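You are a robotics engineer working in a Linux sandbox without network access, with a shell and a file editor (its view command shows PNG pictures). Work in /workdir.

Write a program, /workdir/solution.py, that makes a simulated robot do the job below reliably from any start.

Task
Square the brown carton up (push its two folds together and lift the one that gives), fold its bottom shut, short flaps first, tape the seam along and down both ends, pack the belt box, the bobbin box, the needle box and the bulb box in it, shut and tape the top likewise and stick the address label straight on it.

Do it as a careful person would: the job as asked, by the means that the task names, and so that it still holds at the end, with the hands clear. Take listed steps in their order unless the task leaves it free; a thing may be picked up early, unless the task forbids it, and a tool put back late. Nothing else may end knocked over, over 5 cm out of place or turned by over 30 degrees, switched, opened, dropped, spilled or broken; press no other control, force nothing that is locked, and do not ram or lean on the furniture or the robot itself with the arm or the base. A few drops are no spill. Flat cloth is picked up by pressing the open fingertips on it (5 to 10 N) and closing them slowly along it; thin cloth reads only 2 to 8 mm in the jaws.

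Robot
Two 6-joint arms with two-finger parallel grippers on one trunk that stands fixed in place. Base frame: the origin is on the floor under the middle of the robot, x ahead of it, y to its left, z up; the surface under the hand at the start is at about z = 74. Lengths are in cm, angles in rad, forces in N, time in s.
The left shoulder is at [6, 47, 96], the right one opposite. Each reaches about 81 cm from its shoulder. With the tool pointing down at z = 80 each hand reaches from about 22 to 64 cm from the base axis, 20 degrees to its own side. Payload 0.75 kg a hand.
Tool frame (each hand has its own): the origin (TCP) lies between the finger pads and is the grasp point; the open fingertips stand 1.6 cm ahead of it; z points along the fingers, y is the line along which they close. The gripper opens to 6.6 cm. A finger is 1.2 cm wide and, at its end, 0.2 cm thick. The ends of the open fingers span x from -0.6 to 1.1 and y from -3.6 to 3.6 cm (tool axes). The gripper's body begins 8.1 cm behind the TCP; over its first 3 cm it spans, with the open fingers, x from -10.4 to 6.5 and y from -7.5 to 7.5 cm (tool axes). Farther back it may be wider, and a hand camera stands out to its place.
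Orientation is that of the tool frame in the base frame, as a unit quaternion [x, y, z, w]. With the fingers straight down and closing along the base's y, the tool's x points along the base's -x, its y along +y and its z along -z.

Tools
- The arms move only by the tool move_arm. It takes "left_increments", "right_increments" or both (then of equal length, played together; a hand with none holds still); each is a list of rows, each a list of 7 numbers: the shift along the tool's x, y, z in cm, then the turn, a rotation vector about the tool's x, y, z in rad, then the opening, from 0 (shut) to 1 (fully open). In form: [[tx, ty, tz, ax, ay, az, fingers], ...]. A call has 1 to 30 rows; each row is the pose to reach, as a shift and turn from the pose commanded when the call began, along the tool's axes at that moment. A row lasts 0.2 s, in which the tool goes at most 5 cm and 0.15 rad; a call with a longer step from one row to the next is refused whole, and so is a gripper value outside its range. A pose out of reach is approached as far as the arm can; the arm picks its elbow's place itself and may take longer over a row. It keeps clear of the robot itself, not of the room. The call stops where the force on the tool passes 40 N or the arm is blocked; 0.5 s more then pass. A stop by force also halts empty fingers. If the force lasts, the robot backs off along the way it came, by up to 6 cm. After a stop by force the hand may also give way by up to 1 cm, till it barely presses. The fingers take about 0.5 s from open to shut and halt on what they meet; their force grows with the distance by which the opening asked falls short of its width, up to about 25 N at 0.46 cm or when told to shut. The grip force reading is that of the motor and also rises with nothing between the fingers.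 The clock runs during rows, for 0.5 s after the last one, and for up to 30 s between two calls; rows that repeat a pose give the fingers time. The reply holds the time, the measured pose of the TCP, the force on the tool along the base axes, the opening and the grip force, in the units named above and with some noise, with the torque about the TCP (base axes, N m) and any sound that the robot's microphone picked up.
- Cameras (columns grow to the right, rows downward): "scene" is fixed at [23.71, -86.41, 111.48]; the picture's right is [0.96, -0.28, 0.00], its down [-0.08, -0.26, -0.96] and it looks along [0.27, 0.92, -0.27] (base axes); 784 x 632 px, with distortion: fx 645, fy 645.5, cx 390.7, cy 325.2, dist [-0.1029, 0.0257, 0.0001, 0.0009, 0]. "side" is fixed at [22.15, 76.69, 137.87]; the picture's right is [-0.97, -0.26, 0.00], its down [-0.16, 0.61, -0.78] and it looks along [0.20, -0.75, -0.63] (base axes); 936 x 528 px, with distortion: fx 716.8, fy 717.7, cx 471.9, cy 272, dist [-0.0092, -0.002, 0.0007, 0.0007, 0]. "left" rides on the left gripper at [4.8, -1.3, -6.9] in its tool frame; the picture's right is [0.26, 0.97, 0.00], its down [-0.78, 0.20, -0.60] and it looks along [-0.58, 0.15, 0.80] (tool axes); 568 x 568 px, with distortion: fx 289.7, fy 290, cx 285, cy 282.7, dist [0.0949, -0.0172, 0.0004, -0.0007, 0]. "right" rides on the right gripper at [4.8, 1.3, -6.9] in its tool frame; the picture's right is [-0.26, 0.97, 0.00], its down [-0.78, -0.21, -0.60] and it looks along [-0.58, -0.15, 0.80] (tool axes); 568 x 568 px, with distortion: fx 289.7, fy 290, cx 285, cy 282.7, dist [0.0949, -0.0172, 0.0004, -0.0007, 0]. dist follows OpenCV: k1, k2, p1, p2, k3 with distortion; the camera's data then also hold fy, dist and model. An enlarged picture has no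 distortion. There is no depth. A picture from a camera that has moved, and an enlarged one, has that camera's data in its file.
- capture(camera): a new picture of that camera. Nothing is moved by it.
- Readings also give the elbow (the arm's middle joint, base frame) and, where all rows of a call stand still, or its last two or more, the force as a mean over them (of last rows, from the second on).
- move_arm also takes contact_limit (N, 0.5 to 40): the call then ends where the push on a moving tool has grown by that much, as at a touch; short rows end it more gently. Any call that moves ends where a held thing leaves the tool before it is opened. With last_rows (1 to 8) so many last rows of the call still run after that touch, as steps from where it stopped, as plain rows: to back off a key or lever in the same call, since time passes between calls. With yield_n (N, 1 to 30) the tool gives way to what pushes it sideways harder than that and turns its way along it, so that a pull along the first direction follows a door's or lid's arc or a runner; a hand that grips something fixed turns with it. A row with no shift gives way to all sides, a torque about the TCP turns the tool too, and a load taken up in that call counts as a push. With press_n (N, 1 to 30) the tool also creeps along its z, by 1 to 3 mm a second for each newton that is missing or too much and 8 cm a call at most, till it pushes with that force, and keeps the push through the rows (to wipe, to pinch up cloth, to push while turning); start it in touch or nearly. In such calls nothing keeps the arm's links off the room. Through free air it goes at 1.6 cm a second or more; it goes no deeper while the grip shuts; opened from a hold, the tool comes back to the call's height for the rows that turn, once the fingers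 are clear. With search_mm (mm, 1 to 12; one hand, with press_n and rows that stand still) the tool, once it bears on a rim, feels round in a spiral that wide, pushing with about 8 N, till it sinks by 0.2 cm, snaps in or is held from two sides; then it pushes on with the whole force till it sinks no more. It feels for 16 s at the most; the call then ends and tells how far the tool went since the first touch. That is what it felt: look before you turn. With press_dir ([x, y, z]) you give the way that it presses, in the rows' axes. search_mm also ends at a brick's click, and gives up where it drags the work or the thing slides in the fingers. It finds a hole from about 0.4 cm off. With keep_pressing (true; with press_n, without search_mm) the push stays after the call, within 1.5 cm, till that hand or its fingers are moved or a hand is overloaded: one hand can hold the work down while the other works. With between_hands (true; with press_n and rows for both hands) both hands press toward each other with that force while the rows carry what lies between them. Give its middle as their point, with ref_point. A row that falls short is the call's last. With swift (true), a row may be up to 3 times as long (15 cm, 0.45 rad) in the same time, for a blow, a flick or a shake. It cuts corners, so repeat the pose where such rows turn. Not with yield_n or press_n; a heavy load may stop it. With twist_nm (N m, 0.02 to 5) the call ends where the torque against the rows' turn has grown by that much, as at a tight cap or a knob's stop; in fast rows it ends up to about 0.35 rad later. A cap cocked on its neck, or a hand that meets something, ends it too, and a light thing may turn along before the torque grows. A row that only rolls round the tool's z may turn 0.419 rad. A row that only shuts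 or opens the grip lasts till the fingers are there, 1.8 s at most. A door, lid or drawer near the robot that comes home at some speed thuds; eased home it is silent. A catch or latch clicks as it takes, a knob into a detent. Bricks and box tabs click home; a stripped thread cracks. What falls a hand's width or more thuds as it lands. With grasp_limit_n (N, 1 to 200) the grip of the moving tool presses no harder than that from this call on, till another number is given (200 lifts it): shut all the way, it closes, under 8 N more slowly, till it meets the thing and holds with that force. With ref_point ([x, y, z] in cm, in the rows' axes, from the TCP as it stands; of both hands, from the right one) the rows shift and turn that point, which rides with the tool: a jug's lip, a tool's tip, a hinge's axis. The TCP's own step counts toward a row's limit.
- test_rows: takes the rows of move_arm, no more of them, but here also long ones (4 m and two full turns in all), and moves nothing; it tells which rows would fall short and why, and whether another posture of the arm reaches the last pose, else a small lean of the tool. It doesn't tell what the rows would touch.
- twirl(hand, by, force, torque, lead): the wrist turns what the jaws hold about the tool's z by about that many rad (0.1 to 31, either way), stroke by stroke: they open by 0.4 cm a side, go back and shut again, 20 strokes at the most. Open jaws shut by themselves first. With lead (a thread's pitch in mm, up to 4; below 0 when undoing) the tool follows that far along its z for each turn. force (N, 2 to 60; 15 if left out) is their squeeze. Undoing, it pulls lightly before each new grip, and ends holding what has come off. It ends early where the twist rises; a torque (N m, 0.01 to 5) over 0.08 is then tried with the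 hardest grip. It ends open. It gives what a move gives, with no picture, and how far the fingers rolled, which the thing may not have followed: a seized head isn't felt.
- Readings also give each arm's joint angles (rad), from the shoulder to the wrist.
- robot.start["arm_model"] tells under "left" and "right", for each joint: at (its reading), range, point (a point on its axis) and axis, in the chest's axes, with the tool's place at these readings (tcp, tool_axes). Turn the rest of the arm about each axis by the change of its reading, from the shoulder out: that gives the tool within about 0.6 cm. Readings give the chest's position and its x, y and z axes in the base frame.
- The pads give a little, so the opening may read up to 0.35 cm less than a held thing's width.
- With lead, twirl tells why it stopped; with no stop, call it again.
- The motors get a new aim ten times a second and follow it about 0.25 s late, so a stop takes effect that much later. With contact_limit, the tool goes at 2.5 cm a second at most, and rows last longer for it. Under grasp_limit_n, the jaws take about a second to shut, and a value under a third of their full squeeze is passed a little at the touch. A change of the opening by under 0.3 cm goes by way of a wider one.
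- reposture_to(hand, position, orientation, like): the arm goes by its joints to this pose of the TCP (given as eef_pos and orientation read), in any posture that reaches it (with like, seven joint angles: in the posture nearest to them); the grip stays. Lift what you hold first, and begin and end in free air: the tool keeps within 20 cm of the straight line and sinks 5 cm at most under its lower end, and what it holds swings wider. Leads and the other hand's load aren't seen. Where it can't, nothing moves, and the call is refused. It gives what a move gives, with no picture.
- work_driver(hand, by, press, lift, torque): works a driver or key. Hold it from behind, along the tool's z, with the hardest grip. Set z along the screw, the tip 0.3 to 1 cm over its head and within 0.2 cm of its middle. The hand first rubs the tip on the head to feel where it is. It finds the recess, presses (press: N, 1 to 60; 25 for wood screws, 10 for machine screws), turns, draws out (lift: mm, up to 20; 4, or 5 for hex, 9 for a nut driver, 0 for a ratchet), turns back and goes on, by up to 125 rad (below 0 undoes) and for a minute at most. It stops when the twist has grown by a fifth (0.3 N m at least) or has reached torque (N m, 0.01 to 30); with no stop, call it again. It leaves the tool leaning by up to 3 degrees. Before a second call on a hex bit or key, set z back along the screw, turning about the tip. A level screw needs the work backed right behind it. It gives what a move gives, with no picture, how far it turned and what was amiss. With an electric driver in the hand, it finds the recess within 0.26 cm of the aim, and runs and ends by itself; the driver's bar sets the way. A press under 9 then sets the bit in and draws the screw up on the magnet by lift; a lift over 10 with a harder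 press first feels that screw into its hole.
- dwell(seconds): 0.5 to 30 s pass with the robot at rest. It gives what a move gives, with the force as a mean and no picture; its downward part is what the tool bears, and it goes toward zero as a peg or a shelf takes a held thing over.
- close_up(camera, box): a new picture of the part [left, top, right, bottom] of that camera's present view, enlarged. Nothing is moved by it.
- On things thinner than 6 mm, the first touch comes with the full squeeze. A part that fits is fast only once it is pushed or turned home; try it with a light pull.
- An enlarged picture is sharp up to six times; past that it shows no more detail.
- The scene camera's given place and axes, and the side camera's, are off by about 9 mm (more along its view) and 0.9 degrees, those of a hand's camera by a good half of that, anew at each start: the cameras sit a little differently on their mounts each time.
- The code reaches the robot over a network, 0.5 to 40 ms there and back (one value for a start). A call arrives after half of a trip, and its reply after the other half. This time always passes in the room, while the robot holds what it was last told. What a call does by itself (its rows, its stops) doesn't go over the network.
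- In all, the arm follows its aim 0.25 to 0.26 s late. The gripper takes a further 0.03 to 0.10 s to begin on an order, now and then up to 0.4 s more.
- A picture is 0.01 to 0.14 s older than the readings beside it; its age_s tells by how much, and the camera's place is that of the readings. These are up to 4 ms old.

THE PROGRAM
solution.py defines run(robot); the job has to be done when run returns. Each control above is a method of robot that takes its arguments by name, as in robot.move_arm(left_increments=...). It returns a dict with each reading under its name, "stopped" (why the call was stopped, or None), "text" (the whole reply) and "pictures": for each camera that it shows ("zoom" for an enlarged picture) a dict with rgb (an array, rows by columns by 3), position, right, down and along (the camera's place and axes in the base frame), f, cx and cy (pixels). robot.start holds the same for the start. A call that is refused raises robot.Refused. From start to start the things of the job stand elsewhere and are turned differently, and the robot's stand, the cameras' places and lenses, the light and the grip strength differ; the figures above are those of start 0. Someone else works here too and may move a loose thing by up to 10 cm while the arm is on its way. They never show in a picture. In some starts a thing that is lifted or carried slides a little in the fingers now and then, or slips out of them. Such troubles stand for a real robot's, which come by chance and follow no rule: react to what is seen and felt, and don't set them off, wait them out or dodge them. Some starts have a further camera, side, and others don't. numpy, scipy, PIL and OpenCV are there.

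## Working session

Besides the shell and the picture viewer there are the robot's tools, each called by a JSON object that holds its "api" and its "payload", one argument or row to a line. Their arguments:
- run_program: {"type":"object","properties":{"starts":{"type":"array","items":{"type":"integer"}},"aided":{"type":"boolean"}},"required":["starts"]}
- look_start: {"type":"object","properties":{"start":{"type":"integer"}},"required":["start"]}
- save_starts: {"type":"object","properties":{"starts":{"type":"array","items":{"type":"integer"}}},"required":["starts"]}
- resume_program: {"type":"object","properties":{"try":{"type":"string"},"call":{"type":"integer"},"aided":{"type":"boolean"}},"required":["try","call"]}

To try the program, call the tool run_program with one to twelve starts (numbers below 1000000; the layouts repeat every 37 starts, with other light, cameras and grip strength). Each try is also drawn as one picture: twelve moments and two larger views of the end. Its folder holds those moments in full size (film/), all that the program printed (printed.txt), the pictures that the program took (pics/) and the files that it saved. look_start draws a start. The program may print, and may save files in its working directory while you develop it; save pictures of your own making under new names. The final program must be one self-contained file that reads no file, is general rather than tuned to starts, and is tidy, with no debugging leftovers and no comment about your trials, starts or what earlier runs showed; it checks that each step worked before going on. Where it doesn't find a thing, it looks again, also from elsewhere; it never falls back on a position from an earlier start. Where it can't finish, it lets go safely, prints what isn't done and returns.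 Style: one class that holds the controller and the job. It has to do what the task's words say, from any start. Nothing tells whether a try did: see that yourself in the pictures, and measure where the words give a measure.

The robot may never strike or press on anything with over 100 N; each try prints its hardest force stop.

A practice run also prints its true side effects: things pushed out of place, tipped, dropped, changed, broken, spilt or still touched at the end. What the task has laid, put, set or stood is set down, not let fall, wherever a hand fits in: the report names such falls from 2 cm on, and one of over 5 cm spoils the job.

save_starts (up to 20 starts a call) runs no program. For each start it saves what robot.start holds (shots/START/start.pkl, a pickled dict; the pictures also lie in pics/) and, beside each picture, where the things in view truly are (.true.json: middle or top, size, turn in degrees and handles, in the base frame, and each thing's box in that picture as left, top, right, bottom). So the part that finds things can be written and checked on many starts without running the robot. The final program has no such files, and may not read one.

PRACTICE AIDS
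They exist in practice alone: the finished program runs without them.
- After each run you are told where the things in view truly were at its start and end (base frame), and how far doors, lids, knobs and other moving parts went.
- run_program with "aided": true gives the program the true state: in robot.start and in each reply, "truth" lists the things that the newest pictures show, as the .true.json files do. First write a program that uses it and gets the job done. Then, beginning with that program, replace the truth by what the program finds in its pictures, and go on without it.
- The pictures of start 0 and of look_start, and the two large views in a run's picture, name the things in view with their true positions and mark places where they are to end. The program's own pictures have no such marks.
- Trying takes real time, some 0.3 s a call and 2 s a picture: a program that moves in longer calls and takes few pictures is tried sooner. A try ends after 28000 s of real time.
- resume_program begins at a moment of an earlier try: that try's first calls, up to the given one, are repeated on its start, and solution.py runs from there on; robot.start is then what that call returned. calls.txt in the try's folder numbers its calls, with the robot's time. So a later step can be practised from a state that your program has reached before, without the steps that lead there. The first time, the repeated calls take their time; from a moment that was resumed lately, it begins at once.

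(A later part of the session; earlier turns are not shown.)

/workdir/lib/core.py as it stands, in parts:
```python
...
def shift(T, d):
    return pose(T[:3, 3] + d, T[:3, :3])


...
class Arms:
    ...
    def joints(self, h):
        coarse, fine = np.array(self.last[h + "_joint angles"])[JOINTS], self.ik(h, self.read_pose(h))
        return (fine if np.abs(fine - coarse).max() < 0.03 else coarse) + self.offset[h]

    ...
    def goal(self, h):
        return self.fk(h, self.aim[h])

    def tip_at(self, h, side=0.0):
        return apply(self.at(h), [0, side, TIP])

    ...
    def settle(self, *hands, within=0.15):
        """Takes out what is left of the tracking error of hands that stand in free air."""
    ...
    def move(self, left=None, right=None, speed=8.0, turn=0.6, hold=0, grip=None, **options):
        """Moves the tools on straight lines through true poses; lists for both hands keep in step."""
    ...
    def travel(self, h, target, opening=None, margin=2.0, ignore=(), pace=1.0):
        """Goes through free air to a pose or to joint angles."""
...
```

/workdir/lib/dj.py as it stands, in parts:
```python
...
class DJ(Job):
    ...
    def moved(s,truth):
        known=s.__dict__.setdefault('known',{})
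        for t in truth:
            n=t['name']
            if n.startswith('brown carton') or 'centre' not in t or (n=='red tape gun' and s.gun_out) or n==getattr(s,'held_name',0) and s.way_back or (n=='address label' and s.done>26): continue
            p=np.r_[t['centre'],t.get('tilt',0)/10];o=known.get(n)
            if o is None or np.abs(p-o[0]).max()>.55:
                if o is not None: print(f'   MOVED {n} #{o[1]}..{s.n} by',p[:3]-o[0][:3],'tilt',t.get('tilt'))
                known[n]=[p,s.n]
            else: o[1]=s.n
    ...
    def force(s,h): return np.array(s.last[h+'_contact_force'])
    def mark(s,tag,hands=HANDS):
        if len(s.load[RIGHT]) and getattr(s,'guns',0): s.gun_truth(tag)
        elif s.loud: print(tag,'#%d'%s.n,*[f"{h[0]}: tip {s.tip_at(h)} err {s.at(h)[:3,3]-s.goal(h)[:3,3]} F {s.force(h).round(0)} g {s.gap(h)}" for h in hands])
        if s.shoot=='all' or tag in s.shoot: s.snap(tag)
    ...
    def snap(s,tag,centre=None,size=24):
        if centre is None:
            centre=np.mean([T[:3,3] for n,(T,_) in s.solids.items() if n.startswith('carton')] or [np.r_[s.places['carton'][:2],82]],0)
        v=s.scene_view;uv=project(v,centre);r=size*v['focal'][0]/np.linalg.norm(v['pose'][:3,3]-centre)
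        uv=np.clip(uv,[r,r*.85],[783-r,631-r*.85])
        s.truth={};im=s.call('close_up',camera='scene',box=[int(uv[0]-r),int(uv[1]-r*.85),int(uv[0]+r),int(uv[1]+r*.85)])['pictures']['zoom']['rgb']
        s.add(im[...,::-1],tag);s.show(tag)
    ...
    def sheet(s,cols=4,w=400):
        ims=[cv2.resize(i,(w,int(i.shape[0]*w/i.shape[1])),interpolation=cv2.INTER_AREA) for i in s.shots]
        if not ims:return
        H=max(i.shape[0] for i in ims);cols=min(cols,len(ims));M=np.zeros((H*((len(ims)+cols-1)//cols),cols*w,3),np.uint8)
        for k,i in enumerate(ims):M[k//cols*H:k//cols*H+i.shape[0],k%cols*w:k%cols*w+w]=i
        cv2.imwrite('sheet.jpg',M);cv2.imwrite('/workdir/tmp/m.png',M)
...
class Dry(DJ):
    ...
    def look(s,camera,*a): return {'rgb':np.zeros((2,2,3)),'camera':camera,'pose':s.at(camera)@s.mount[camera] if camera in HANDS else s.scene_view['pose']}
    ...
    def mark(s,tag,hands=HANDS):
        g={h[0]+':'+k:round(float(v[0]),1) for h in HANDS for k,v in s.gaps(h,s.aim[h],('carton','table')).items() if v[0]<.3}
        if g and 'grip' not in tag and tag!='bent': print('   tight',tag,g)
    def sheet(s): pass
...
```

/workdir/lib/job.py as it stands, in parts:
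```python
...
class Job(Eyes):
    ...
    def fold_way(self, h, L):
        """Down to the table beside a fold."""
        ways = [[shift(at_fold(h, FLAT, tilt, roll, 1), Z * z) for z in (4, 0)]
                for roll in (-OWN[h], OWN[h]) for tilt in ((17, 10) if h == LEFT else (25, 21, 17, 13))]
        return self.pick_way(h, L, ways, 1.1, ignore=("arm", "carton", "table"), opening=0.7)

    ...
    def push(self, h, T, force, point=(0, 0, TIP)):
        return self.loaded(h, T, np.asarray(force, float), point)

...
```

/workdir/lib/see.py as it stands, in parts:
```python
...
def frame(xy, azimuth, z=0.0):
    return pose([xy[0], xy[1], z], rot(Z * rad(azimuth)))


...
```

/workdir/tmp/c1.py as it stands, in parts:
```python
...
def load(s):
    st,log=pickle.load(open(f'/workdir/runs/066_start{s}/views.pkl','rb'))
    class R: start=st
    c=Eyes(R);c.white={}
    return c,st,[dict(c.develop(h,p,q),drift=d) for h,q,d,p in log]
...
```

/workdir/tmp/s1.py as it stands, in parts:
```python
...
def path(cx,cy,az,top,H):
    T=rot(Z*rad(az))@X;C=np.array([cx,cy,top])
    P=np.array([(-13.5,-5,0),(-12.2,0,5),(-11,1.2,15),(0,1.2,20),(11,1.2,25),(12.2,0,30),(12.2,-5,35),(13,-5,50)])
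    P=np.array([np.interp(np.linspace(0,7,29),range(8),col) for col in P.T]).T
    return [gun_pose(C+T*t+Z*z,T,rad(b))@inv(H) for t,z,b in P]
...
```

```bash
cd /workdir; sed -i 's/s.views=getattr(s,.views.,\[\])\[-0:0\];VIEWS.append(v)/VIEWS.append({k:v[k] for k in v});del VIEWS[:-8]/' lib/dj.py; sed -i "s/if n.startswith('brown carton') or/if n.startswith(('brown carton','folded')) or/" lib/dj.py; for s in 18 19; do echo == $s; grep -A6 "^on table" runs/096_start$s/log.txt | grep -v "   at \|Could\|MOVED\|place" | cut -c1-160; done; grep -h -A5 "^on table" runs/096_start{9,14,15,16}/log.txt | grep -v "T on" | cut -c1-160
```

```text
== 18
on table #116 l: tip [49.5 21.1 74.4] err [-0.1 -1.6  0.9] F [-10.   6.  16.] g 4.52 r: tip [ 37.5 -16.1  74.4] err [0.2 0.2 0.7] F [-5. -7. 13.] g 4.6
   T on table [46.8, 9.9, 74.2]y-108.0t0 rw:3
   tips apart 39.09
   tips apart 35.85
   T trouble [47.2, 9.5, 74.2]y-108.0t0 rw:3
--
on table #198 l: tip [52.9 18.  74.5] err [-0.1 -1.2  1.1] F [-11.   6.   3.] g 4.6 r: tip [ 35.6 -17.8  74.2] err [ 0.  -0.   0.5] F [-2. -4. 18.] g 4.58
   T on table [48.2, 7.3, 74.2]y-116.0t0 rw:4
   tips apart 39.82
   tips apart 35.11
   T trouble [48.3, 7.2, 74.2]y-116.0t0 rw:4
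--
on table #311 l: tip [52.3 17.4 74.4] err [-0.3 -1.2  1. ] F [-12.   8.  12.] g 4.54 r: tip [ 35.7 -18.6  74.3] err [-0.   0.2  0.6] F [-6. -4. 15.] g 4.56
   T on table [48.0, 6.4, 74.2]y-115.0t0 rw:4
   tips apart 39.61
   tips apart 34.75
   T trouble [48.4, 6.5, 74.2]y-116.0t0 rw:4
--
on table #392 l: tip [51.4 14.8 74.7] err [-0.5 -2.   1.3] F [-13.   8.   6.] g 4.62 r: tip [ 35.1 -20.3  74.2] err [0.1 0.1 0.4] F [-2. -2. 20.] g 4.54
   T on table [47.2, 4.9, 74.2]y-115.0t0 rw:4
   tips apart 38.73
   ! 394 ['stopped in row 5 (right hand): the force on the tool passed its limit at 40 N (the readings are from after the stop); the commanded pose is now the 
   T trouble [47.2, 4.7, 74.2]y-115.0t0 rw:4
== 19
on table #114 l: tip [45.3  5.1 74. ] err [-0.1 -0.1  0.8] F [-6.  6.  8.] g 4.57 r: tip [ 48.5 -35.5  74.4] err [-0.1  0.1  0.7] F [-10.  -2.  12.] g 4.52
   T on table [46.4, -7.8, 74.2]y-85.0t0 rw:2
   tips apart 40.71
   tips apart 37.11
   tips apart 31.0
--
on table #178 l: tip [46.5  6.3 74. ] err [-0.  -0.1  0.7] F [-7.  6.  9.] g 4.57 r: tip [ 50.3 -34.4  74.4] err [-0.1 -0.1  0.8] F [-15.  -4.  19.] g 4.45
   T on table [47.7, -6.6, 74.2]y-84.0t0 rw:2
   tips apart 40.88
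   tips apart 37.11
   tips apart 30.63
--
on table #248 l: tip [47.   6.1 74.1] err [ 0.2 -0.2  0.8] F [-10.   9.   8.] g 4.61 r: tip [ 50.  -34.4  74.4] err [-0.1  0.2  0.8] F [-10.  -3.  17.] g 4.49
   T on table [47.8, -6.7, 74.2]y-85.0t0 rw:2
   tips apart 40.57
   tips apart 36.69
   T trouble [47.8, -7.0, 74.2]y-85.0t0 rw:2
--
on table #331 l: tip [46.8  6.3 74. ] err [-0.1 -0.3  0.7] F [-7.  7.  7.] g 4.59 r: tip [ 51.2 -34.   74.4] err [0.1 0.2 0.8] F [-10.  -2.  13.] g 4.52
   T on table [48.1, -6.4, 74.2]y-84.0t0 rw:2
   tips apart 40.49
   tips apart 37.85
   tips apart 37.71
clamp #334 l: tip [46.9  4.6 74.1] err [ 1.9  3.1 -0.7] F [-3. 15. -0.] g 4.62 r: tip [ 51.3 -32.9  74.4] err [ 1.5 -4.   0.3] F [  3. -15.  -0.] g 4.61
   T clamp [48.4, -7.1, 74.2]y-85.0t0 rw:3
on table #109 l: tip [47.3  1.3 74.2] err [ 0.1 -0.1  1.1] F [-16.  16.  10.] g 4.54 r: tip [ 45.4 -39.5  74.2] err [-0.  -0.   0.4] F [ 1. -0. 11.] g 4.65
   tips apart 40.87
   tips apart 37.92
   tips apart 37.91
clamp #112 l: tip [47.4 -0.4 74.2] err [ 3.3  3.4 -0.5] F [-3. 17. -3.] g 4.59 r: tip [ 45.8 -38.3  74.3] err [ 0.8 -3.   0.1] F [ -8. -14.   3.] g 4.62
--
on table #142 l: tip [47.6 11.6 74.1] err [ 0.1 -0.2  0.7] F [-9.  6.  9.] g 4.59 r: tip [ 47.8 -29.   74.2] err [0.1 0.1 0.5] F [-3. -2.  8.] g 4.56
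   tips apart 40.6
   tips apart 38.41
   tips apart 38.31
clamp #145 l: tip [48.3 10.5 74.1] err [ 2.7  3.8 -0.6] F [ 2. 14.  0.] g 4.59 r: tip [ 48.4 -27.8  74.3] err [ 1.5 -3.5 -0. ] F [  0. -15.  -2.] g 4.62
--
on table #127 l: tip [48.1 10.1 74.2] err [ 0.  -0.3  0.9] F [-6.  4.  9.] g 4.54 r: tip [ 47.1 -30.4  74.2] err [0.1 0.1 0.5] F [-9. -2. 10.] g 4.61
   tips apart 40.51
   tips apart 38.57
   tips apart 38.42
clamp #130 l: tip [48.4  8.7 74.4] err [ 2.7  3.6 -0.3] F [ 1. 17. -2.] g 4.61 r: tip [ 47.6 -29.7  74.3] err [ 1.3 -3.8 -0.1] F [ -3. -18.   1.] g 4.61
--
on table #110 l: tip [46.2  9.7 74. ] err [ 0.2 -0.1  0.6] F [-11.   8.  12.] g 4.55 r: tip [ 40.6 -30.4  74.5] err [0.  0.2 0.7] F [-14.  -6.  21.] g 4.48
   tips apart 40.54
   tips apart 37.9
   tips apart 37.69
clamp #113 l: tip [46.1  8.  74. ] err [ 2.8  3.4 -0.5] F [-0. 15. -3.] g 4.62 r: tip [ 41.3 -29.3  74.7] err [ 1.  -2.2  0.2] F [ -0. -14.   4.] g 4.62
```

```bash
cd /workdir; cat > solution.py <<'E'
import sys; sys.path.insert(0,'/workdir/lib')
from dj import *
def run(robot):
    c=DJ(robot);c.loud=True
    x=c.places['carton'];L=frame(x[:2],x[2])
    w=c.fold_way(LEFT,L)[0]
    play=c.play
    def pieces(paths,hold=0,**o):
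        Q=paths[LEFT];print(len(Q))
        for part in np.array_split(Q,7):
            play({LEFT:part});print(c.n,'tip',c.tip_at(LEFT),'err',c.at(LEFT)[:3,3]-c.goal(LEFT)[:3,3],'dq',np.round(c.joints(LEFT)-c.aim[LEFT],2).tolist(),'F',c.force(LEFT));c.snap('p',np.array([40,25,82.]),22)
    c.look('scene')
    c.play=pieces;c.travel(LEFT,L@w[0],opening=.7,margin=1.5);c.play=play
    c.settle(LEFT);c.mark('above')
    c.move(left=shift(L@w[1],Z*.8),speed=4);c.mark('hover');print(np.round(c.joints(LEFT)-c.aim[LEFT],3).tolist())
    c.move(left=c.push(LEFT,L@w[1],-4*Z),speed=4,hold=1);c.mark('down');print(np.round(c.joints(LEFT)-c.aim[LEFT],3).tolist(),np.round(c.aim[LEFT],2).tolist());c.snap('down',np.array([48,20,80.]),14)
    c.sheet(4,400)
E
```

```text
(no output)
```

{"api": "resume_program", "payload": {
  "try": "096_start18",
  "call": 104,
  "aided": true
}}

```text
start 18: the program ran to its end; ended at 173 s after 21 calls; force stops 0; side effects: pk carton left is still touched; picture: runs/097_start18/film.png
truly, at the start (base frame, cm): brown carton middle [40.9, 11.7, 74.2], turned -85.0 degrees; belt box middle [47.6, 36.6, 75.9], turned -84.0 degrees; brown carton inside top [36.5, 11.3, 81.8], turned -85.0 degrees; bobbin box middle [39.2, 35.5, 75.8], turned -89.0 degrees; needle box middle [28.9, 39.4, 75.6], turned 2.0 degrees; bulb box middle [29.5, 31.0, 76.1], turned 7.0 degrees; address label middle [58.7, -15.1, 81.5], turned -86.0 degrees; order tray middle [37.7, 35.9, 74.6], turned -86.0 degrees; brown carton back bottom flap middle [33.4, -4.0, 75.1], turned to 0.0 degrees (shut 90.0, open 0.0); brown carton back wall middle [42.3, -3.2, 75.1], turned to 178.0 degrees (shut 90.0, open 0.0); brown carton left top flap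 middle [49.1, 16.0, 74.8], turned to 0.0 degrees (shut 90.0, open 0.0); brown carton front bottom flap middle [32.1, 10.9, 74.2], turned to 0.0 degrees (shut 90.0, open 0.0); brown carton left wall middle [40.6, 15.2, 74.8], turned to 2.0 degrees (shut 90.0, open 0.0); brown carton left bottom flap middle [32.1, 14.4, 74.8], turned to 0.0 degrees (shut 90.0, open 0.0); brown carton front top flap middle [49.8, 12.5, 74.2], turned to 0.0 degrees (shut 90.0, open 0.0); brown carton back top flap middle [51.1, -2.4, 75.1], turned to 0.0 degrees (shut 90.0, open 0.0)
truly, at the end (base frame, cm): brown carton middle [46.7, 9.9, 74.2], turned -108.0 degrees; belt box middle [49.6, 34.9, 75.9], turned -83.0 degrees; brown carton inside top [42.5, 11.2, 81.8], turned -108.0 degrees; bobbin box middle [41.2, 33.7, 75.8], turned -88.0 degrees; needle box middle [30.8, 37.6, 75.6], turned 3.0 degrees; bulb box middle [31.5, 29.1, 76.1], turned 8.0 degrees; address label middle [58.7, -15.1, 81.5], turned -86.0 degrees; brown carton left wall middle [47.8, 13.2, 75.0], turned to 3.7 degrees (shut 90.0, open 0.0); brown carton right wall middle [41.1, -7.8, 74.7], turned to 3.7 degrees (shut 90.0, open 0.0); brown carton left bottom flap middle [39.7, 15.8, 75.0], turned to 0.2 degrees (shut 90.0, open 0.0); brown carton back wall middle [42.2, -4.4, 75.5], turned to 176.3 degrees (shut 90.0, open 0.0); brown carton right top flap middle [49.2, -10.3, 74.7], turned to 0.1 degrees (shut 90.0, open 0.0); brown carton right bottom flap middle [33.0, -5.2, 74.7], turned to 0.1 degrees (shut 90.0, open 0.0); brown carton left top flap middle [55.9, 10.7, 75.0], turned to 0.0 degrees (shut 90.0, open 0.0); brown carton front bottom flap middle [38.3, 12.6, 74.2], turned to 0.1 degrees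 (shut 90.0, open 0.0); brown carton back top flap middle [50.7, -7.1, 75.5], turned to 0.0 degrees (shut 90.0, open 0.0)
truly, parts that move: brown carton back bottom flap turns from 90 (shut) to 0 (open) degrees: 0 at the start, 0 to 0 on the way, 0 at the end; brown carton back wall turns from 90 (shut) to 0 (open) degrees: 178 at the start, 162.1 to 178 on the way, 176.3 at the end; brown carton left top flap turns from 90 (shut) to 0 (open) degrees: 0 at the start, 0 to 0 on the way, 0 at the end; brown carton front bottom flap turns from 90 (shut) to 0 (open) degrees: 0 at the start, -0.1 to 0.9 on the way, 0.1 at the end; brown carton left wall turns from 90 (shut) to 0 (open) degrees: 2 at the start, 2 to 17.9 on the way, 3.7 at the end; brown carton left bottom flap turns from 90 (shut) to 0 (open) degrees: 0 at the start, 0 to 0.2 on the way, 0.2 at the end; brown carton front top flap turns from 90 (shut) to 0 (open) degrees: 0 at the start, 0 to 0.1 on the way, 0.1 at the end; brown carton back top flap turns from 90 (shut) to 0 (open) degrees: 0 at the start, 0 to 0 on the way, 0 at the end
resume /workdir/runs/096_start18/s104.pkl 0.08
26
106 tip [39.  17.9 79. ] err [ 0.1  1.7 -1.4] dq [-0.06, -0.0, 0.0, 0.15, -0.08, -0.03] F [-4.4  6.   3.2]
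   T p [46.5, 10.5, 74.2]y-107.0t0
108 tip [41.2 22.6 77.6] err [-1.   2.5 -2.8] dq [-0.07, 0.01, 0.03, 0.19, -0.07, -0.09] F [-4.7  5.6  3.5]
   T p [46.5, 10.5, 74.2]y-107.0t0
110 tip [41.6 26.  76.1] err [-2.3  2.9 -3.9] dq [-0.09, 0.03, 0.06, 0.22, -0.07, -0.13] F [-6.4  4.7  2.6]
   T p [46.5, 10.5, 74.2]y-107.0t0
112 tip [41.6 27.7 75.1] err [-3.3  3.1 -4.7] dq [-0.1, 0.04, 0.09, 0.23, -0.05, -0.16] F [-7.1  4.5  3.3]
   T p [46.5, 10.5, 74.2]y-107.0t0
114 tip [42.5 27.5 75.4] err [-3.9  3.4 -5.4] dq [-0.12, 0.06, 0.12, 0.24, -0.03, -0.18] F [-8.   3.9  2. ]
   T p [46.5, 10.5, 74.2]y-107.0t0
116 tip [44.4 26.8 76.8] err [-4.   3.8 -6. ] dq [-0.13, 0.07, 0.15, 0.22, -0.01, -0.19] F [-9.1  2.8  2.6]
   T p [46.5, 10.5, 74.2]y-107.0t0
118 tip [45.7 25.5 74.7] err [-4.1  3.1 -3.6] dq [-0.12, 0.05, 0.14, 0.26, 0.05, -0.21] F [-11.2  10.5  35.9]
   T p [46.5, 10.5, 74.2]y-107.0t0
above #122 l: tip [48.9 22.8 78.2] err [-1.1  0.3 -0.1] F [ 0.  0. -6.] g 4.6 r: tip [ 39.2 -12.8  80. ] err [ 0.1 -0.1  0.2] F [ 2.  1. -4.] g 6.59
hover #123 l: tip [48.3 21.6 75.1] err [-1.7 -0.9  0. ] F [-8.  4.  4.] g 4.6 r: tip [ 39.2 -12.8  80. ] err [ 0.2 -0.1  0.2] F [ 2.  1. -3.] g 6.59
[-0.016, -0.015, 0.066, 0.156, -0.004, -0.095]
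down #124 l: tip [48.3 21.4 74.4] err [-1.3 -1.4  0.8] F [-10.   6.  12.] g 4.54 r: tip [ 39.2 -12.8  80.1] err [ 0.2 -0.1  0.3] F [ 2.  2. -3.] g 6.59
[-0.014, -0.025, 0.055, 0.167, -0.001, -0.108] [0.38, 0.8, 1.44, 0.37, 0.93, 1.42]
   MOVED belt box #119..125 by [ 2.  -1.7  0. ] tilt 0
   MOVED bobbin box #119..125 by [ 2.  -1.8  0. ] tilt 0
   MOVED needle box #119..125 by [ 1.9 -1.8  0. ] tilt 0
   MOVED bulb box #119..125 by [ 2.  -1.9  0. ] tilt 0
   MOVED order tray #119..125 by [ 1.9 -1.8  0. ] tilt 0
   T down [46.7, 9.9, 74.2]y-108.0t0
```

View /workdir/tmp/m.png

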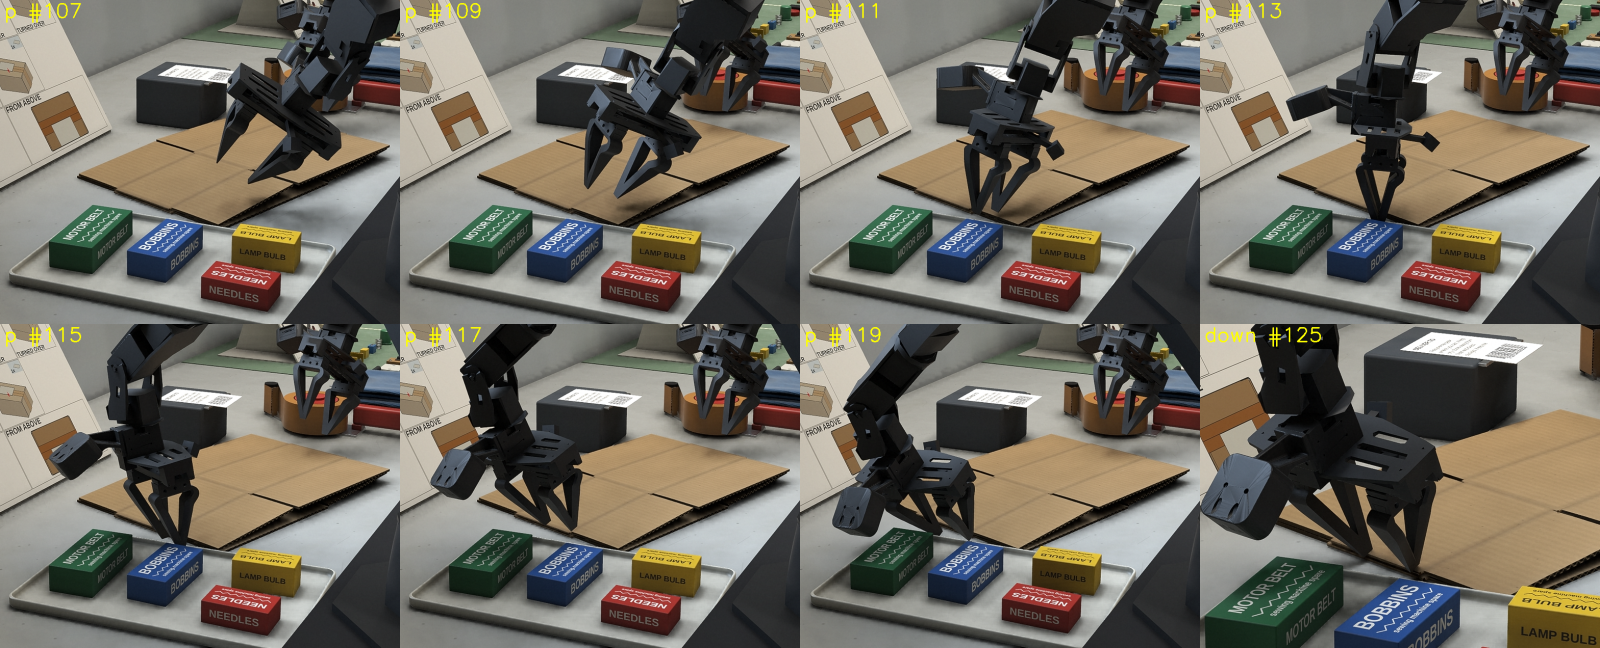

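```bash
cd /workdir; python - <<'E'
import sys; sys.path.insert(0,'lib')
from dj import *
for r in ('096_start18','095_start4','095_start7','096_start14','096_start8','096_start19','096_start9'):
    o=[]
    for f in sorted(glob.glob(f'runs/{r}/s*.pkl'),key=lambda f:int(f.split('/s')[-1][:-4])):
        d=pickle.load(open(f,'rb'));o.append('%d:%.0f/%.0f'%(d['n'],*[np.abs(d['bias'][h]).max()*1000 for h in HANDS]))
    print(r,' '.join(o))
E
grep -h "^   !" runs/09[56]*/log.txt | grep -v heard | sed 's/^   ! [0-9]* //; s/[0-9.]\+/N/g' | sort | uniq -c | cut -c1-220; grep -rh "joints allow" runs/*/printed.txt | head -2 | cut -c1-250
```

```text
096_start18 56:0/0 104:140/18 178:169/18 294:158/31 372:158/7
095_start4 56:0/0 83:8/9 145:18/6 168:12/1 189:10/4 221:14/1 236:8/11 251:11/10 264:11/23 273:7/23 311:3/31 323:3/24 356:0/25 365:8/25 394:4/24 403:10/24 441:5/28 453:5/13 464:1/7 509:20/3 538:13/3 565:22/3 589:25/3 618:19/3 641:22/3 659:21/23 674:19/11 688:11/8 701:11/11 708:15/11 773:8/22 784:8/23
095_start7 56:0/0 100:21/9 142:13/14 162:6/11 343:11/2 381:17/94 396:8/102 437:17/6
096_start14 61:0/0 131:30/11 158:10/16 179:3/7 201:1/3 238:15/8 252:13/5 265:14/11 279:14/33 289:9/33 359:5/13 371:5/18 382:1/9 406:29/13 431:9/1 463:20/1 490:18/1 540:20/1 586:20/1 644:19/10 657:13/9 673:15/10 685:15/25 696:18/25 751:9/24 764:9/18 795:0/36 804:33/36 858:16/17 871:16/19 902:1/37 913:20/37 1003:10/15 1016:10/16 1047:0/40 1057:23/40 1110:11/14 1123:11/16 1134:1/8 1151:1/20 1171:0/12 1189:0/2
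096_start8 61:0/0
096_start19 61:0/0 106:14/9 171:15/9 236:7/7 319:11/9 347:11/15 375:3/1
096_start9 59:0/0 99:13/5 125:20/8 147:5/7 169:6/2 214:15/8 227:8/8 244:13/4 257:13/21 269:16/21 324:8/35 339:8/16 350:1/8
      1 ["left hand out of reach, approached as far as the arm can: row N (row N: the arm would meet the robot's body; short by N cm and N rad)"]
      1 ["right hand out of reach, approached as far as the arm can: row N (row N: the arm can't take that pose from this posture; short by N cm and N r
      1 ["right hand out of reach, approached as far as the arm can: row N (row N: the arm can't take that pose from this posture; short by N cm and N ra
      1 ['stopped in row N (left hand): the arm was blocked (hand on something outside); the commanded pose is now the measured one']
      1 ['stopped in row N (left hand): the arm was blocked; the commanded pose is now the measured one']
      2 ['stopped in row N (left hand): the held thing left the tool; the commanded pose is now the measured one']
      2 ['stopped in row N (right hand): the force on the tool passed its limit at N N (the readings are from after the stop); the commanded pose is now the
      4 ['stopped in row N (right hand): the force on the tool passed its limit at N N (the readings are from after the stop); the commanded pose is now the 
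0.595268726348877 {'stopped': None, 'text': "t: 1.2\nleft_eef_pos: [36.61, 20.37, 97.99]\nleft_orientation: [0.002, 1.0, 0.004, -0.004]\nleft_contact_force: [0.8, 0.3, 3.3]\nleft_torque: [0.08, 0.07, 0.01]\nleft_finger_gap: 6.61\nleft_grip_force: 0.1
left joints allow a turn about the tool's z of: [3.665, -2.269]
```

```bash
cd /workdir; grep "T trouble" runs/096_start19/log.txt | head -3; grep -n "standing\|stand at\|bend at\|T stood\|T rest" runs/096_start19/log.txt | head -14 | cut -c1-120; grep -B3 "can't take" runs/09[56]*/log.txt | cut -c1-200
```

```text
   T trouble [45.9, -4.6, 74.2]y-84.0t0 rw:2
   T trouble [46.1, -3.1, 74.2]y-85.0t0 rw:3
   T trouble [47.8, -7.0, 74.2]y-85.0t0 rw:2
99:   T rest [48.4, -6.7, 74.2]y-84.0t0 rw:38
101:   stand at [ 39.  -13.6] 90.0 right 0.9
106:   T stood [30.4, -9.9, 88.0]y-88.0t98 rw:46
107:   standing [ 34.4 -14.6  91.2  46.9   3.4   4.4  -2.2   1.6]
109:   bend at [38. -6.] 60.0 1.2
110:   standing [23.7 -3.4 91.9 37.4  2.1  3.2  0.3  4. ]
111:   standing [ 34.3 -14.4  90.   44.4   6.   -1.3  -3.2  -1.6]
112:   standing [23.4 -2.8 90.7 38.1  2.   3.3  0.4  2.7]
113:   standing [ 34.4 -14.7  91.4  45.2   6.1  -4.   -0.1  -0.8]
117:   bend at [38. -6.] 60.0 1.2
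118:   standing [23.7 -3.4 92.  36.4  1.   3.2  0.5  2.8]
119:   standing [ 34.3 -14.5  91.4  46.7   4.5   3.3   0.   -1.2]
120:   standing [23.7 -3.4 92.2 36.4  1.2  3.2  0.2  2.9]
121:   standing [ 34.6 -14.8  91.6  45.3   1.2  -4.3   0.   -1.8]
runs/095_start7/log.txt-bent #327 l: tip [36.1 -1.1 96.1] err [ 0.3  1.  -0.4] F [-17.  23.  -4.] g 0.26 r: tip [42.7 -9.8 98.6] err [ 3.7 -2.8  2.6] F [ -3. -21.  15.] g 0.33
runs/095_start7/log.txt-   T bent [33.3, -6.7, 86.6]y-118.0t90 bbf:7 fbf:2 lbf:-3 rw:135
runs/095_start7/log.txt-   tips apart 11.18 11.57
runs/095_start7/log.txt:   ! 331 ["right hand out of reach, approached as far as the arm can: row 1 (row 1: the arm can't take that pose from this posture; short by 0.0 cm and 0.07 ra
--
runs/096_start11/log.txt-   gaps [0.47]
runs/096_start11/log.txt-stood #122 l: tip [ 32.7  36.1 103. ] err [-0.3  0.1  0. ] F [ 3. -2.  1.] g 6.6 r: tip [44.8 -9.6 98.3] err [ 1.  -0.9  2.1] F [ 5. -4. 27.] g 0.47
runs/096_start11/log.txt-   T stood [33.5, -1.7, 88.8]y-93.0t92 rw:48
runs/096_start11/log.txt:   ! 124 ["right hand out of reach, approached as far as the arm can: row 1 (row 1: the arm can't take that pose from this posture; short by 0.0 cm and 0.052 r
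```

```bash
cd /workdir; f(){ awk "/^== $2 /{c++} c==$3 && /^== $2 /{p=1} p{print} p&&/^ G cut/{exit}" runs/096_start$1/log.txt | grep "^ G\|heard\|   gun\|no rips" | sed 's/^ G //; s/ #[0-9]*//; s/\[ */[/g; s/  */ /g; s/^ ! [0-9]* .*heard:/   /' | cut -c1-140; }; echo 14 bottom; f 14 10 1; echo 14 top; f 14 24 1; echo 16 bottom;  f 16 10 1
```

```text
14 bottom
 gun [0.2 0. -0.6 0. -2.6 -0.9] [[117, 132], [15, 16]]
approach est [-14.9 -0.1 -5. ] true [-15.1 -0.1 -5.4] axis [0. 1.] b -20/-19 K [0.1 -0. ] -0 g 2.17 cmd [-15. 0. -5.]
    rip']
stroke est [-11.2 0.1 1.6] true [-12.8 -0.3 0.2] axis [-0. 0.] b -21/-16 K [0.1 -0. ] -0 g 2.29 cmd [-9.8 -0.4 1. ]
    rip']
 gun [0.3 0. -0.2 -0.4 -3.3 -2. ] [[108, 137], [0, 7]]
approach est [-10.5 0. 2. ] true [-10.8 -0.3 1.8] axis [2. -0.] b -0/1 K [0.1 -0. ] -0 g 2.17 cmd [-10.5 -0. 2.4]
    rip, rip']
stroke est [-2.7 0.2 1.6] true [-2.6 0.4 1.4] axis [2. -0.] b 6/6 K [0.1 -0. ] -0 g 2.17 cmd [-2.4 1.4 -0.8]
swapped est [-2.6 0.1 1.6] true [-2.5 0.6 1.4] axis [2. -0.] b 6/6 K [0.2 -0.2] -0 g 2.17 cmd [-2.4 1.4 -0.8]
    rip']
at 2 est [1.8 0. 1.6] true [1.4 0.9 1.5] axis [2. 1.] b 11/12 K [0.2 -0.2] -0 g 2.17 cmd [3.1 1.6 -1.3]
    rip, rip']
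at 6 est [6.8 -0.2 1.6] true [6.4 0.8 1.5] axis [2. 1.] b 13/14 K [0.2 -0.2] -0 g 2.17 cmd [7.7 1.6 -1.3]
    rip']
at 10 est [10.6 -0.2 1.6] true [9.9 0.8 1.6] axis [2. 1.] b 16/17 K [0.3 -0.2] -0 g 2.17 cmd [11.6 1.6 -1.3]
at 12 est [14.3 0.6 -0.7] true [13.9 1.8 -0.6] axis [2. 2.] b 42/42 K [0.2 -0.2] -0 g 2.17 cmd [13.4 0.7 -0.9]
approach est [13.7 -0.1 -0.7] true [13.6 1.2 -0.7] axis [2. 2.] b 57/57 K [0.2 -0.2] -0 g 2.17 cmd [13.8 -0. -0.4]
stroke est [11. 0.2 -5.1] true [12.4 1.9 -6.7] axis [7. 0.] b 58/51 K [0.2 -0.2] -0 g 2.29 cmd [9.3 0.3 -4.9]
 no rips at 0 (12.549999999999999, -0.4, 57, -6.5)
approach est [13.8 0.9 -0.3] true [15.2 2.5 -1.6] axis [5. 0.] b 57/51 K [0.2 -0.2] -0 g 2.29 cmd [13.8 0.9 -0.4]
stroke est [11. 0.9 -4.7] true [12.4 2.8 -6.3] axis [7. 0.] b 58/52 K [0.2 -0.2] -0 g 2.29 cmd [9.4 1.2 -4.9]
 no rips at 0.9 (12.549999999999999, -0.4, 57, -6.5)
approach est [13.6 -1. -0.3] true [15. 0.9 -1.9] axis [5. 0.] b 57/51 K [0.2 -0.2] -0 g 2.29 cmd [13.7 -0.9 -0.4]
    rip']
stroke est [10.9 -0.9 -5.3] true [12.4 1. -6.8] axis [7. 0.] b 58/52 K [0.2 -0.2] -0 g 2.29 cmd [9.2 -0.6 -4.9]
    snap']
cut est [18.6 0.2 0.6] true [19.6 0.5 0.2] axis [1. -0.] b 16/12 K [0.2 -0.2] -0 g 2.23 cmd [19. 0. 1.]
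14 top
 gun [0.3 0. -0.6 0.5 -2.8 -1.1] [[114, 133], [16, 18]]
approach est [-14.9 0.1 -5. ] true [-14.7 0.1 -5.2] axis [0. 1.] b -20/-20 K [0. 0.] 0 g 2.17 cmd [-15. -0. -5.]
    rip, snap, rip']
stroke est [-11.2 0.1 0.9] true [-12.6 0. -0.4] axis [1. 1.] b -22/-17 K [0. 0.] 0 g 2.29 cmd [-9.8 -0.3 1. ]
 gun [0.4 0. -0.2 -0.2 -3.1 -1.9] [[101, 131], [0, 5]]
approach est [-10.5 0.1 2.3] true [-10.6 -0.1 2.2] axis [2. -0.] b -0/0 K [0. 0.] 0 g 2.17 cmd [-10.5 -0. 2.4]
    rip, rip, rip']
stroke est [-3. 0.1 1.5] true [-2.7 0.4 1.4] axis [2. 1.] b 6/6 K [0. 0.] 0 g 2.17 cmd [-2.4 1.7 -0.7]
swapped est [-2.8 0.1 1.4] true [-2.7 0.4 1.4] axis [2. 1.] b 6/6 K [0.1 -0. ] 0 g 2.17 cmd [-2.4 1.7 -0.7]
    rip, rip']
at 2 est [1.8 -0.1 1.4] true [1.6 0.6 1.4] axis [2. 2.] b 11/11 K [0.1 -0. ] 0 g 2.17 cmd [2.9 2. -1.2]
    rip']
at 6 est [6.4 -0.4 1.4] true [6.2 0.2 1.4] axis [3. 1.] b 14/14 K [0.1 -0. ] 0 g 2.17 cmd [7.5 1.9 -1.2]
    rip']
at 10 est [10.2 -0.3 1.4] true [9.7 0.4 1.5] axis [3. 1.] b 16/17 K [0.1 -0. ] 0 g 2.17 cmd [11.4 1.8 -1.2]
at 12 est [13.8 0.5 -0.8] true [13.8 1. -0.8] axis [2. 1.] b 43/42 K [0.1 -0. ] 0 g 2.17 cmd [13.3 0.9 -0.8]
approach est [13.7 -0.1 -0.6] true [13.9 0.5 -0.7] axis [3. 0.] b 57/56 K [0.1 -0. ] 0 g 2.17 cmd [13.8 -0. -0.4]
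    rip']
stroke est [10.9 0.1 -4.9] true [12.6 1.5 -6.4] axis [9. -1.] b 58/51 K [0.1 -0. ] 0 g 2.29 cmd [9.3 0.3 -5. ]
    snap']
cut est [18.7 0.2 5.7] true [19.8 -0.4 5.6] axis [2. -2.] b 10/7 K [0.1 -0. ] 0 g 2.23 cmd [19. -0. 5.]
16 bottom
 gun [0.6 -0. -0.5 0.8 -0.2 -1.1] [[109, 126], [15, 17]]
approach est [-15. 0. -5.1] true [-15. -0.1 -5.1] axis [-0. 0.] b -20/-20 K [-0.5 -0.4] -0 g 2.15 cmd [-15. 0. -5.]
    rip']
stroke est [-11.2 -0.1 1. ] true [-12.8 -0.3 0. ] axis [-0. 0.] b -22/-17 K [-0.5 -0.4] -0 g 2.29 cmd [-9.8 -0.3 1. ]
 gun [0.8 -0. -0.1 0.4 -1.4 -2.1] [[112, 141], [4, 9]]
approach est [-10.4 0. 2.5] true [-10.6 -0. 2.6] axis [1. -0.] b -0/0 K [-0.5 -0.5] -0 g 2.15 cmd [-10.5 -0. 2.4]
    rip, rip, rip']
stroke est [-2.4 0.3 1.2] true [-2. 0.6 1.5] axis [1. 1.] b 6/5 K [-0.5 -0.5] -0 g 2.15 cmd [-2.4 1.4 -0.8]
swapped est [-2.4 0.3 1.2] true [-2. 0.7 1.5] axis [-0. 1.] b 6/5 K [-0.5 -0.8] -1 g 2.15 cmd [-2.4 1.4 -0.8]
    rip, rip']
at 2 est [2.9 0. 1.3] true [3.2 0.9 1.6] axis [0. 1.] b 19/19 K [-0.5 -0.8] -1 g 2.15 cmd [3.5 1.3 -0.9]
    rip, rip']
at 6 est [7.9 0.2 1. ] true [7.5 1.3 1.5] axis [0. 1.] b 30/32 K [-0.5 -0.8] -1 g 2.18 cmd [8.4 1.2 -1.2]
    rip']
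at 10 est [13.3 0.8 -0.9] true [14.1 2.3 -0.9] axis [1. 2.] b 39/37 K [-0.5 -0.8] -1 g 2.15 cmd [12.3 1.1 -1.4]
at 12 est [14.4 0.8 -0.8] true [15.2 1.9 -0.8] axis [0. 1.] b 42/40 K [-0.5 -0.8] -1 g 2.15 cmd [13.4 0.8 -0.9]
approach est [13.6 0.1 -0.6] true [14.4 1.3 -0.9] axis [0. 1.] b 57/55 K [-0.5 -0.8] -1 g 2.15 cmd [13.8 -0. -0.4]
    rip']
stroke est [10.5 0.2 -4.9] true [12.5 1.3 -6.5] axis [3. 0.] b 58/52 K [-0.5 -0.8] -1 g 2.29 cmd [9.3 0.2 -4.9]
    snap']
cut est [18.5 0.2 1.1] true [20.5 0.9 1.2] axis [-0. -1.] b 16/10 K [-0.5 -0.8] -1 g 2.26 cmd [19. -0. 1.]
```

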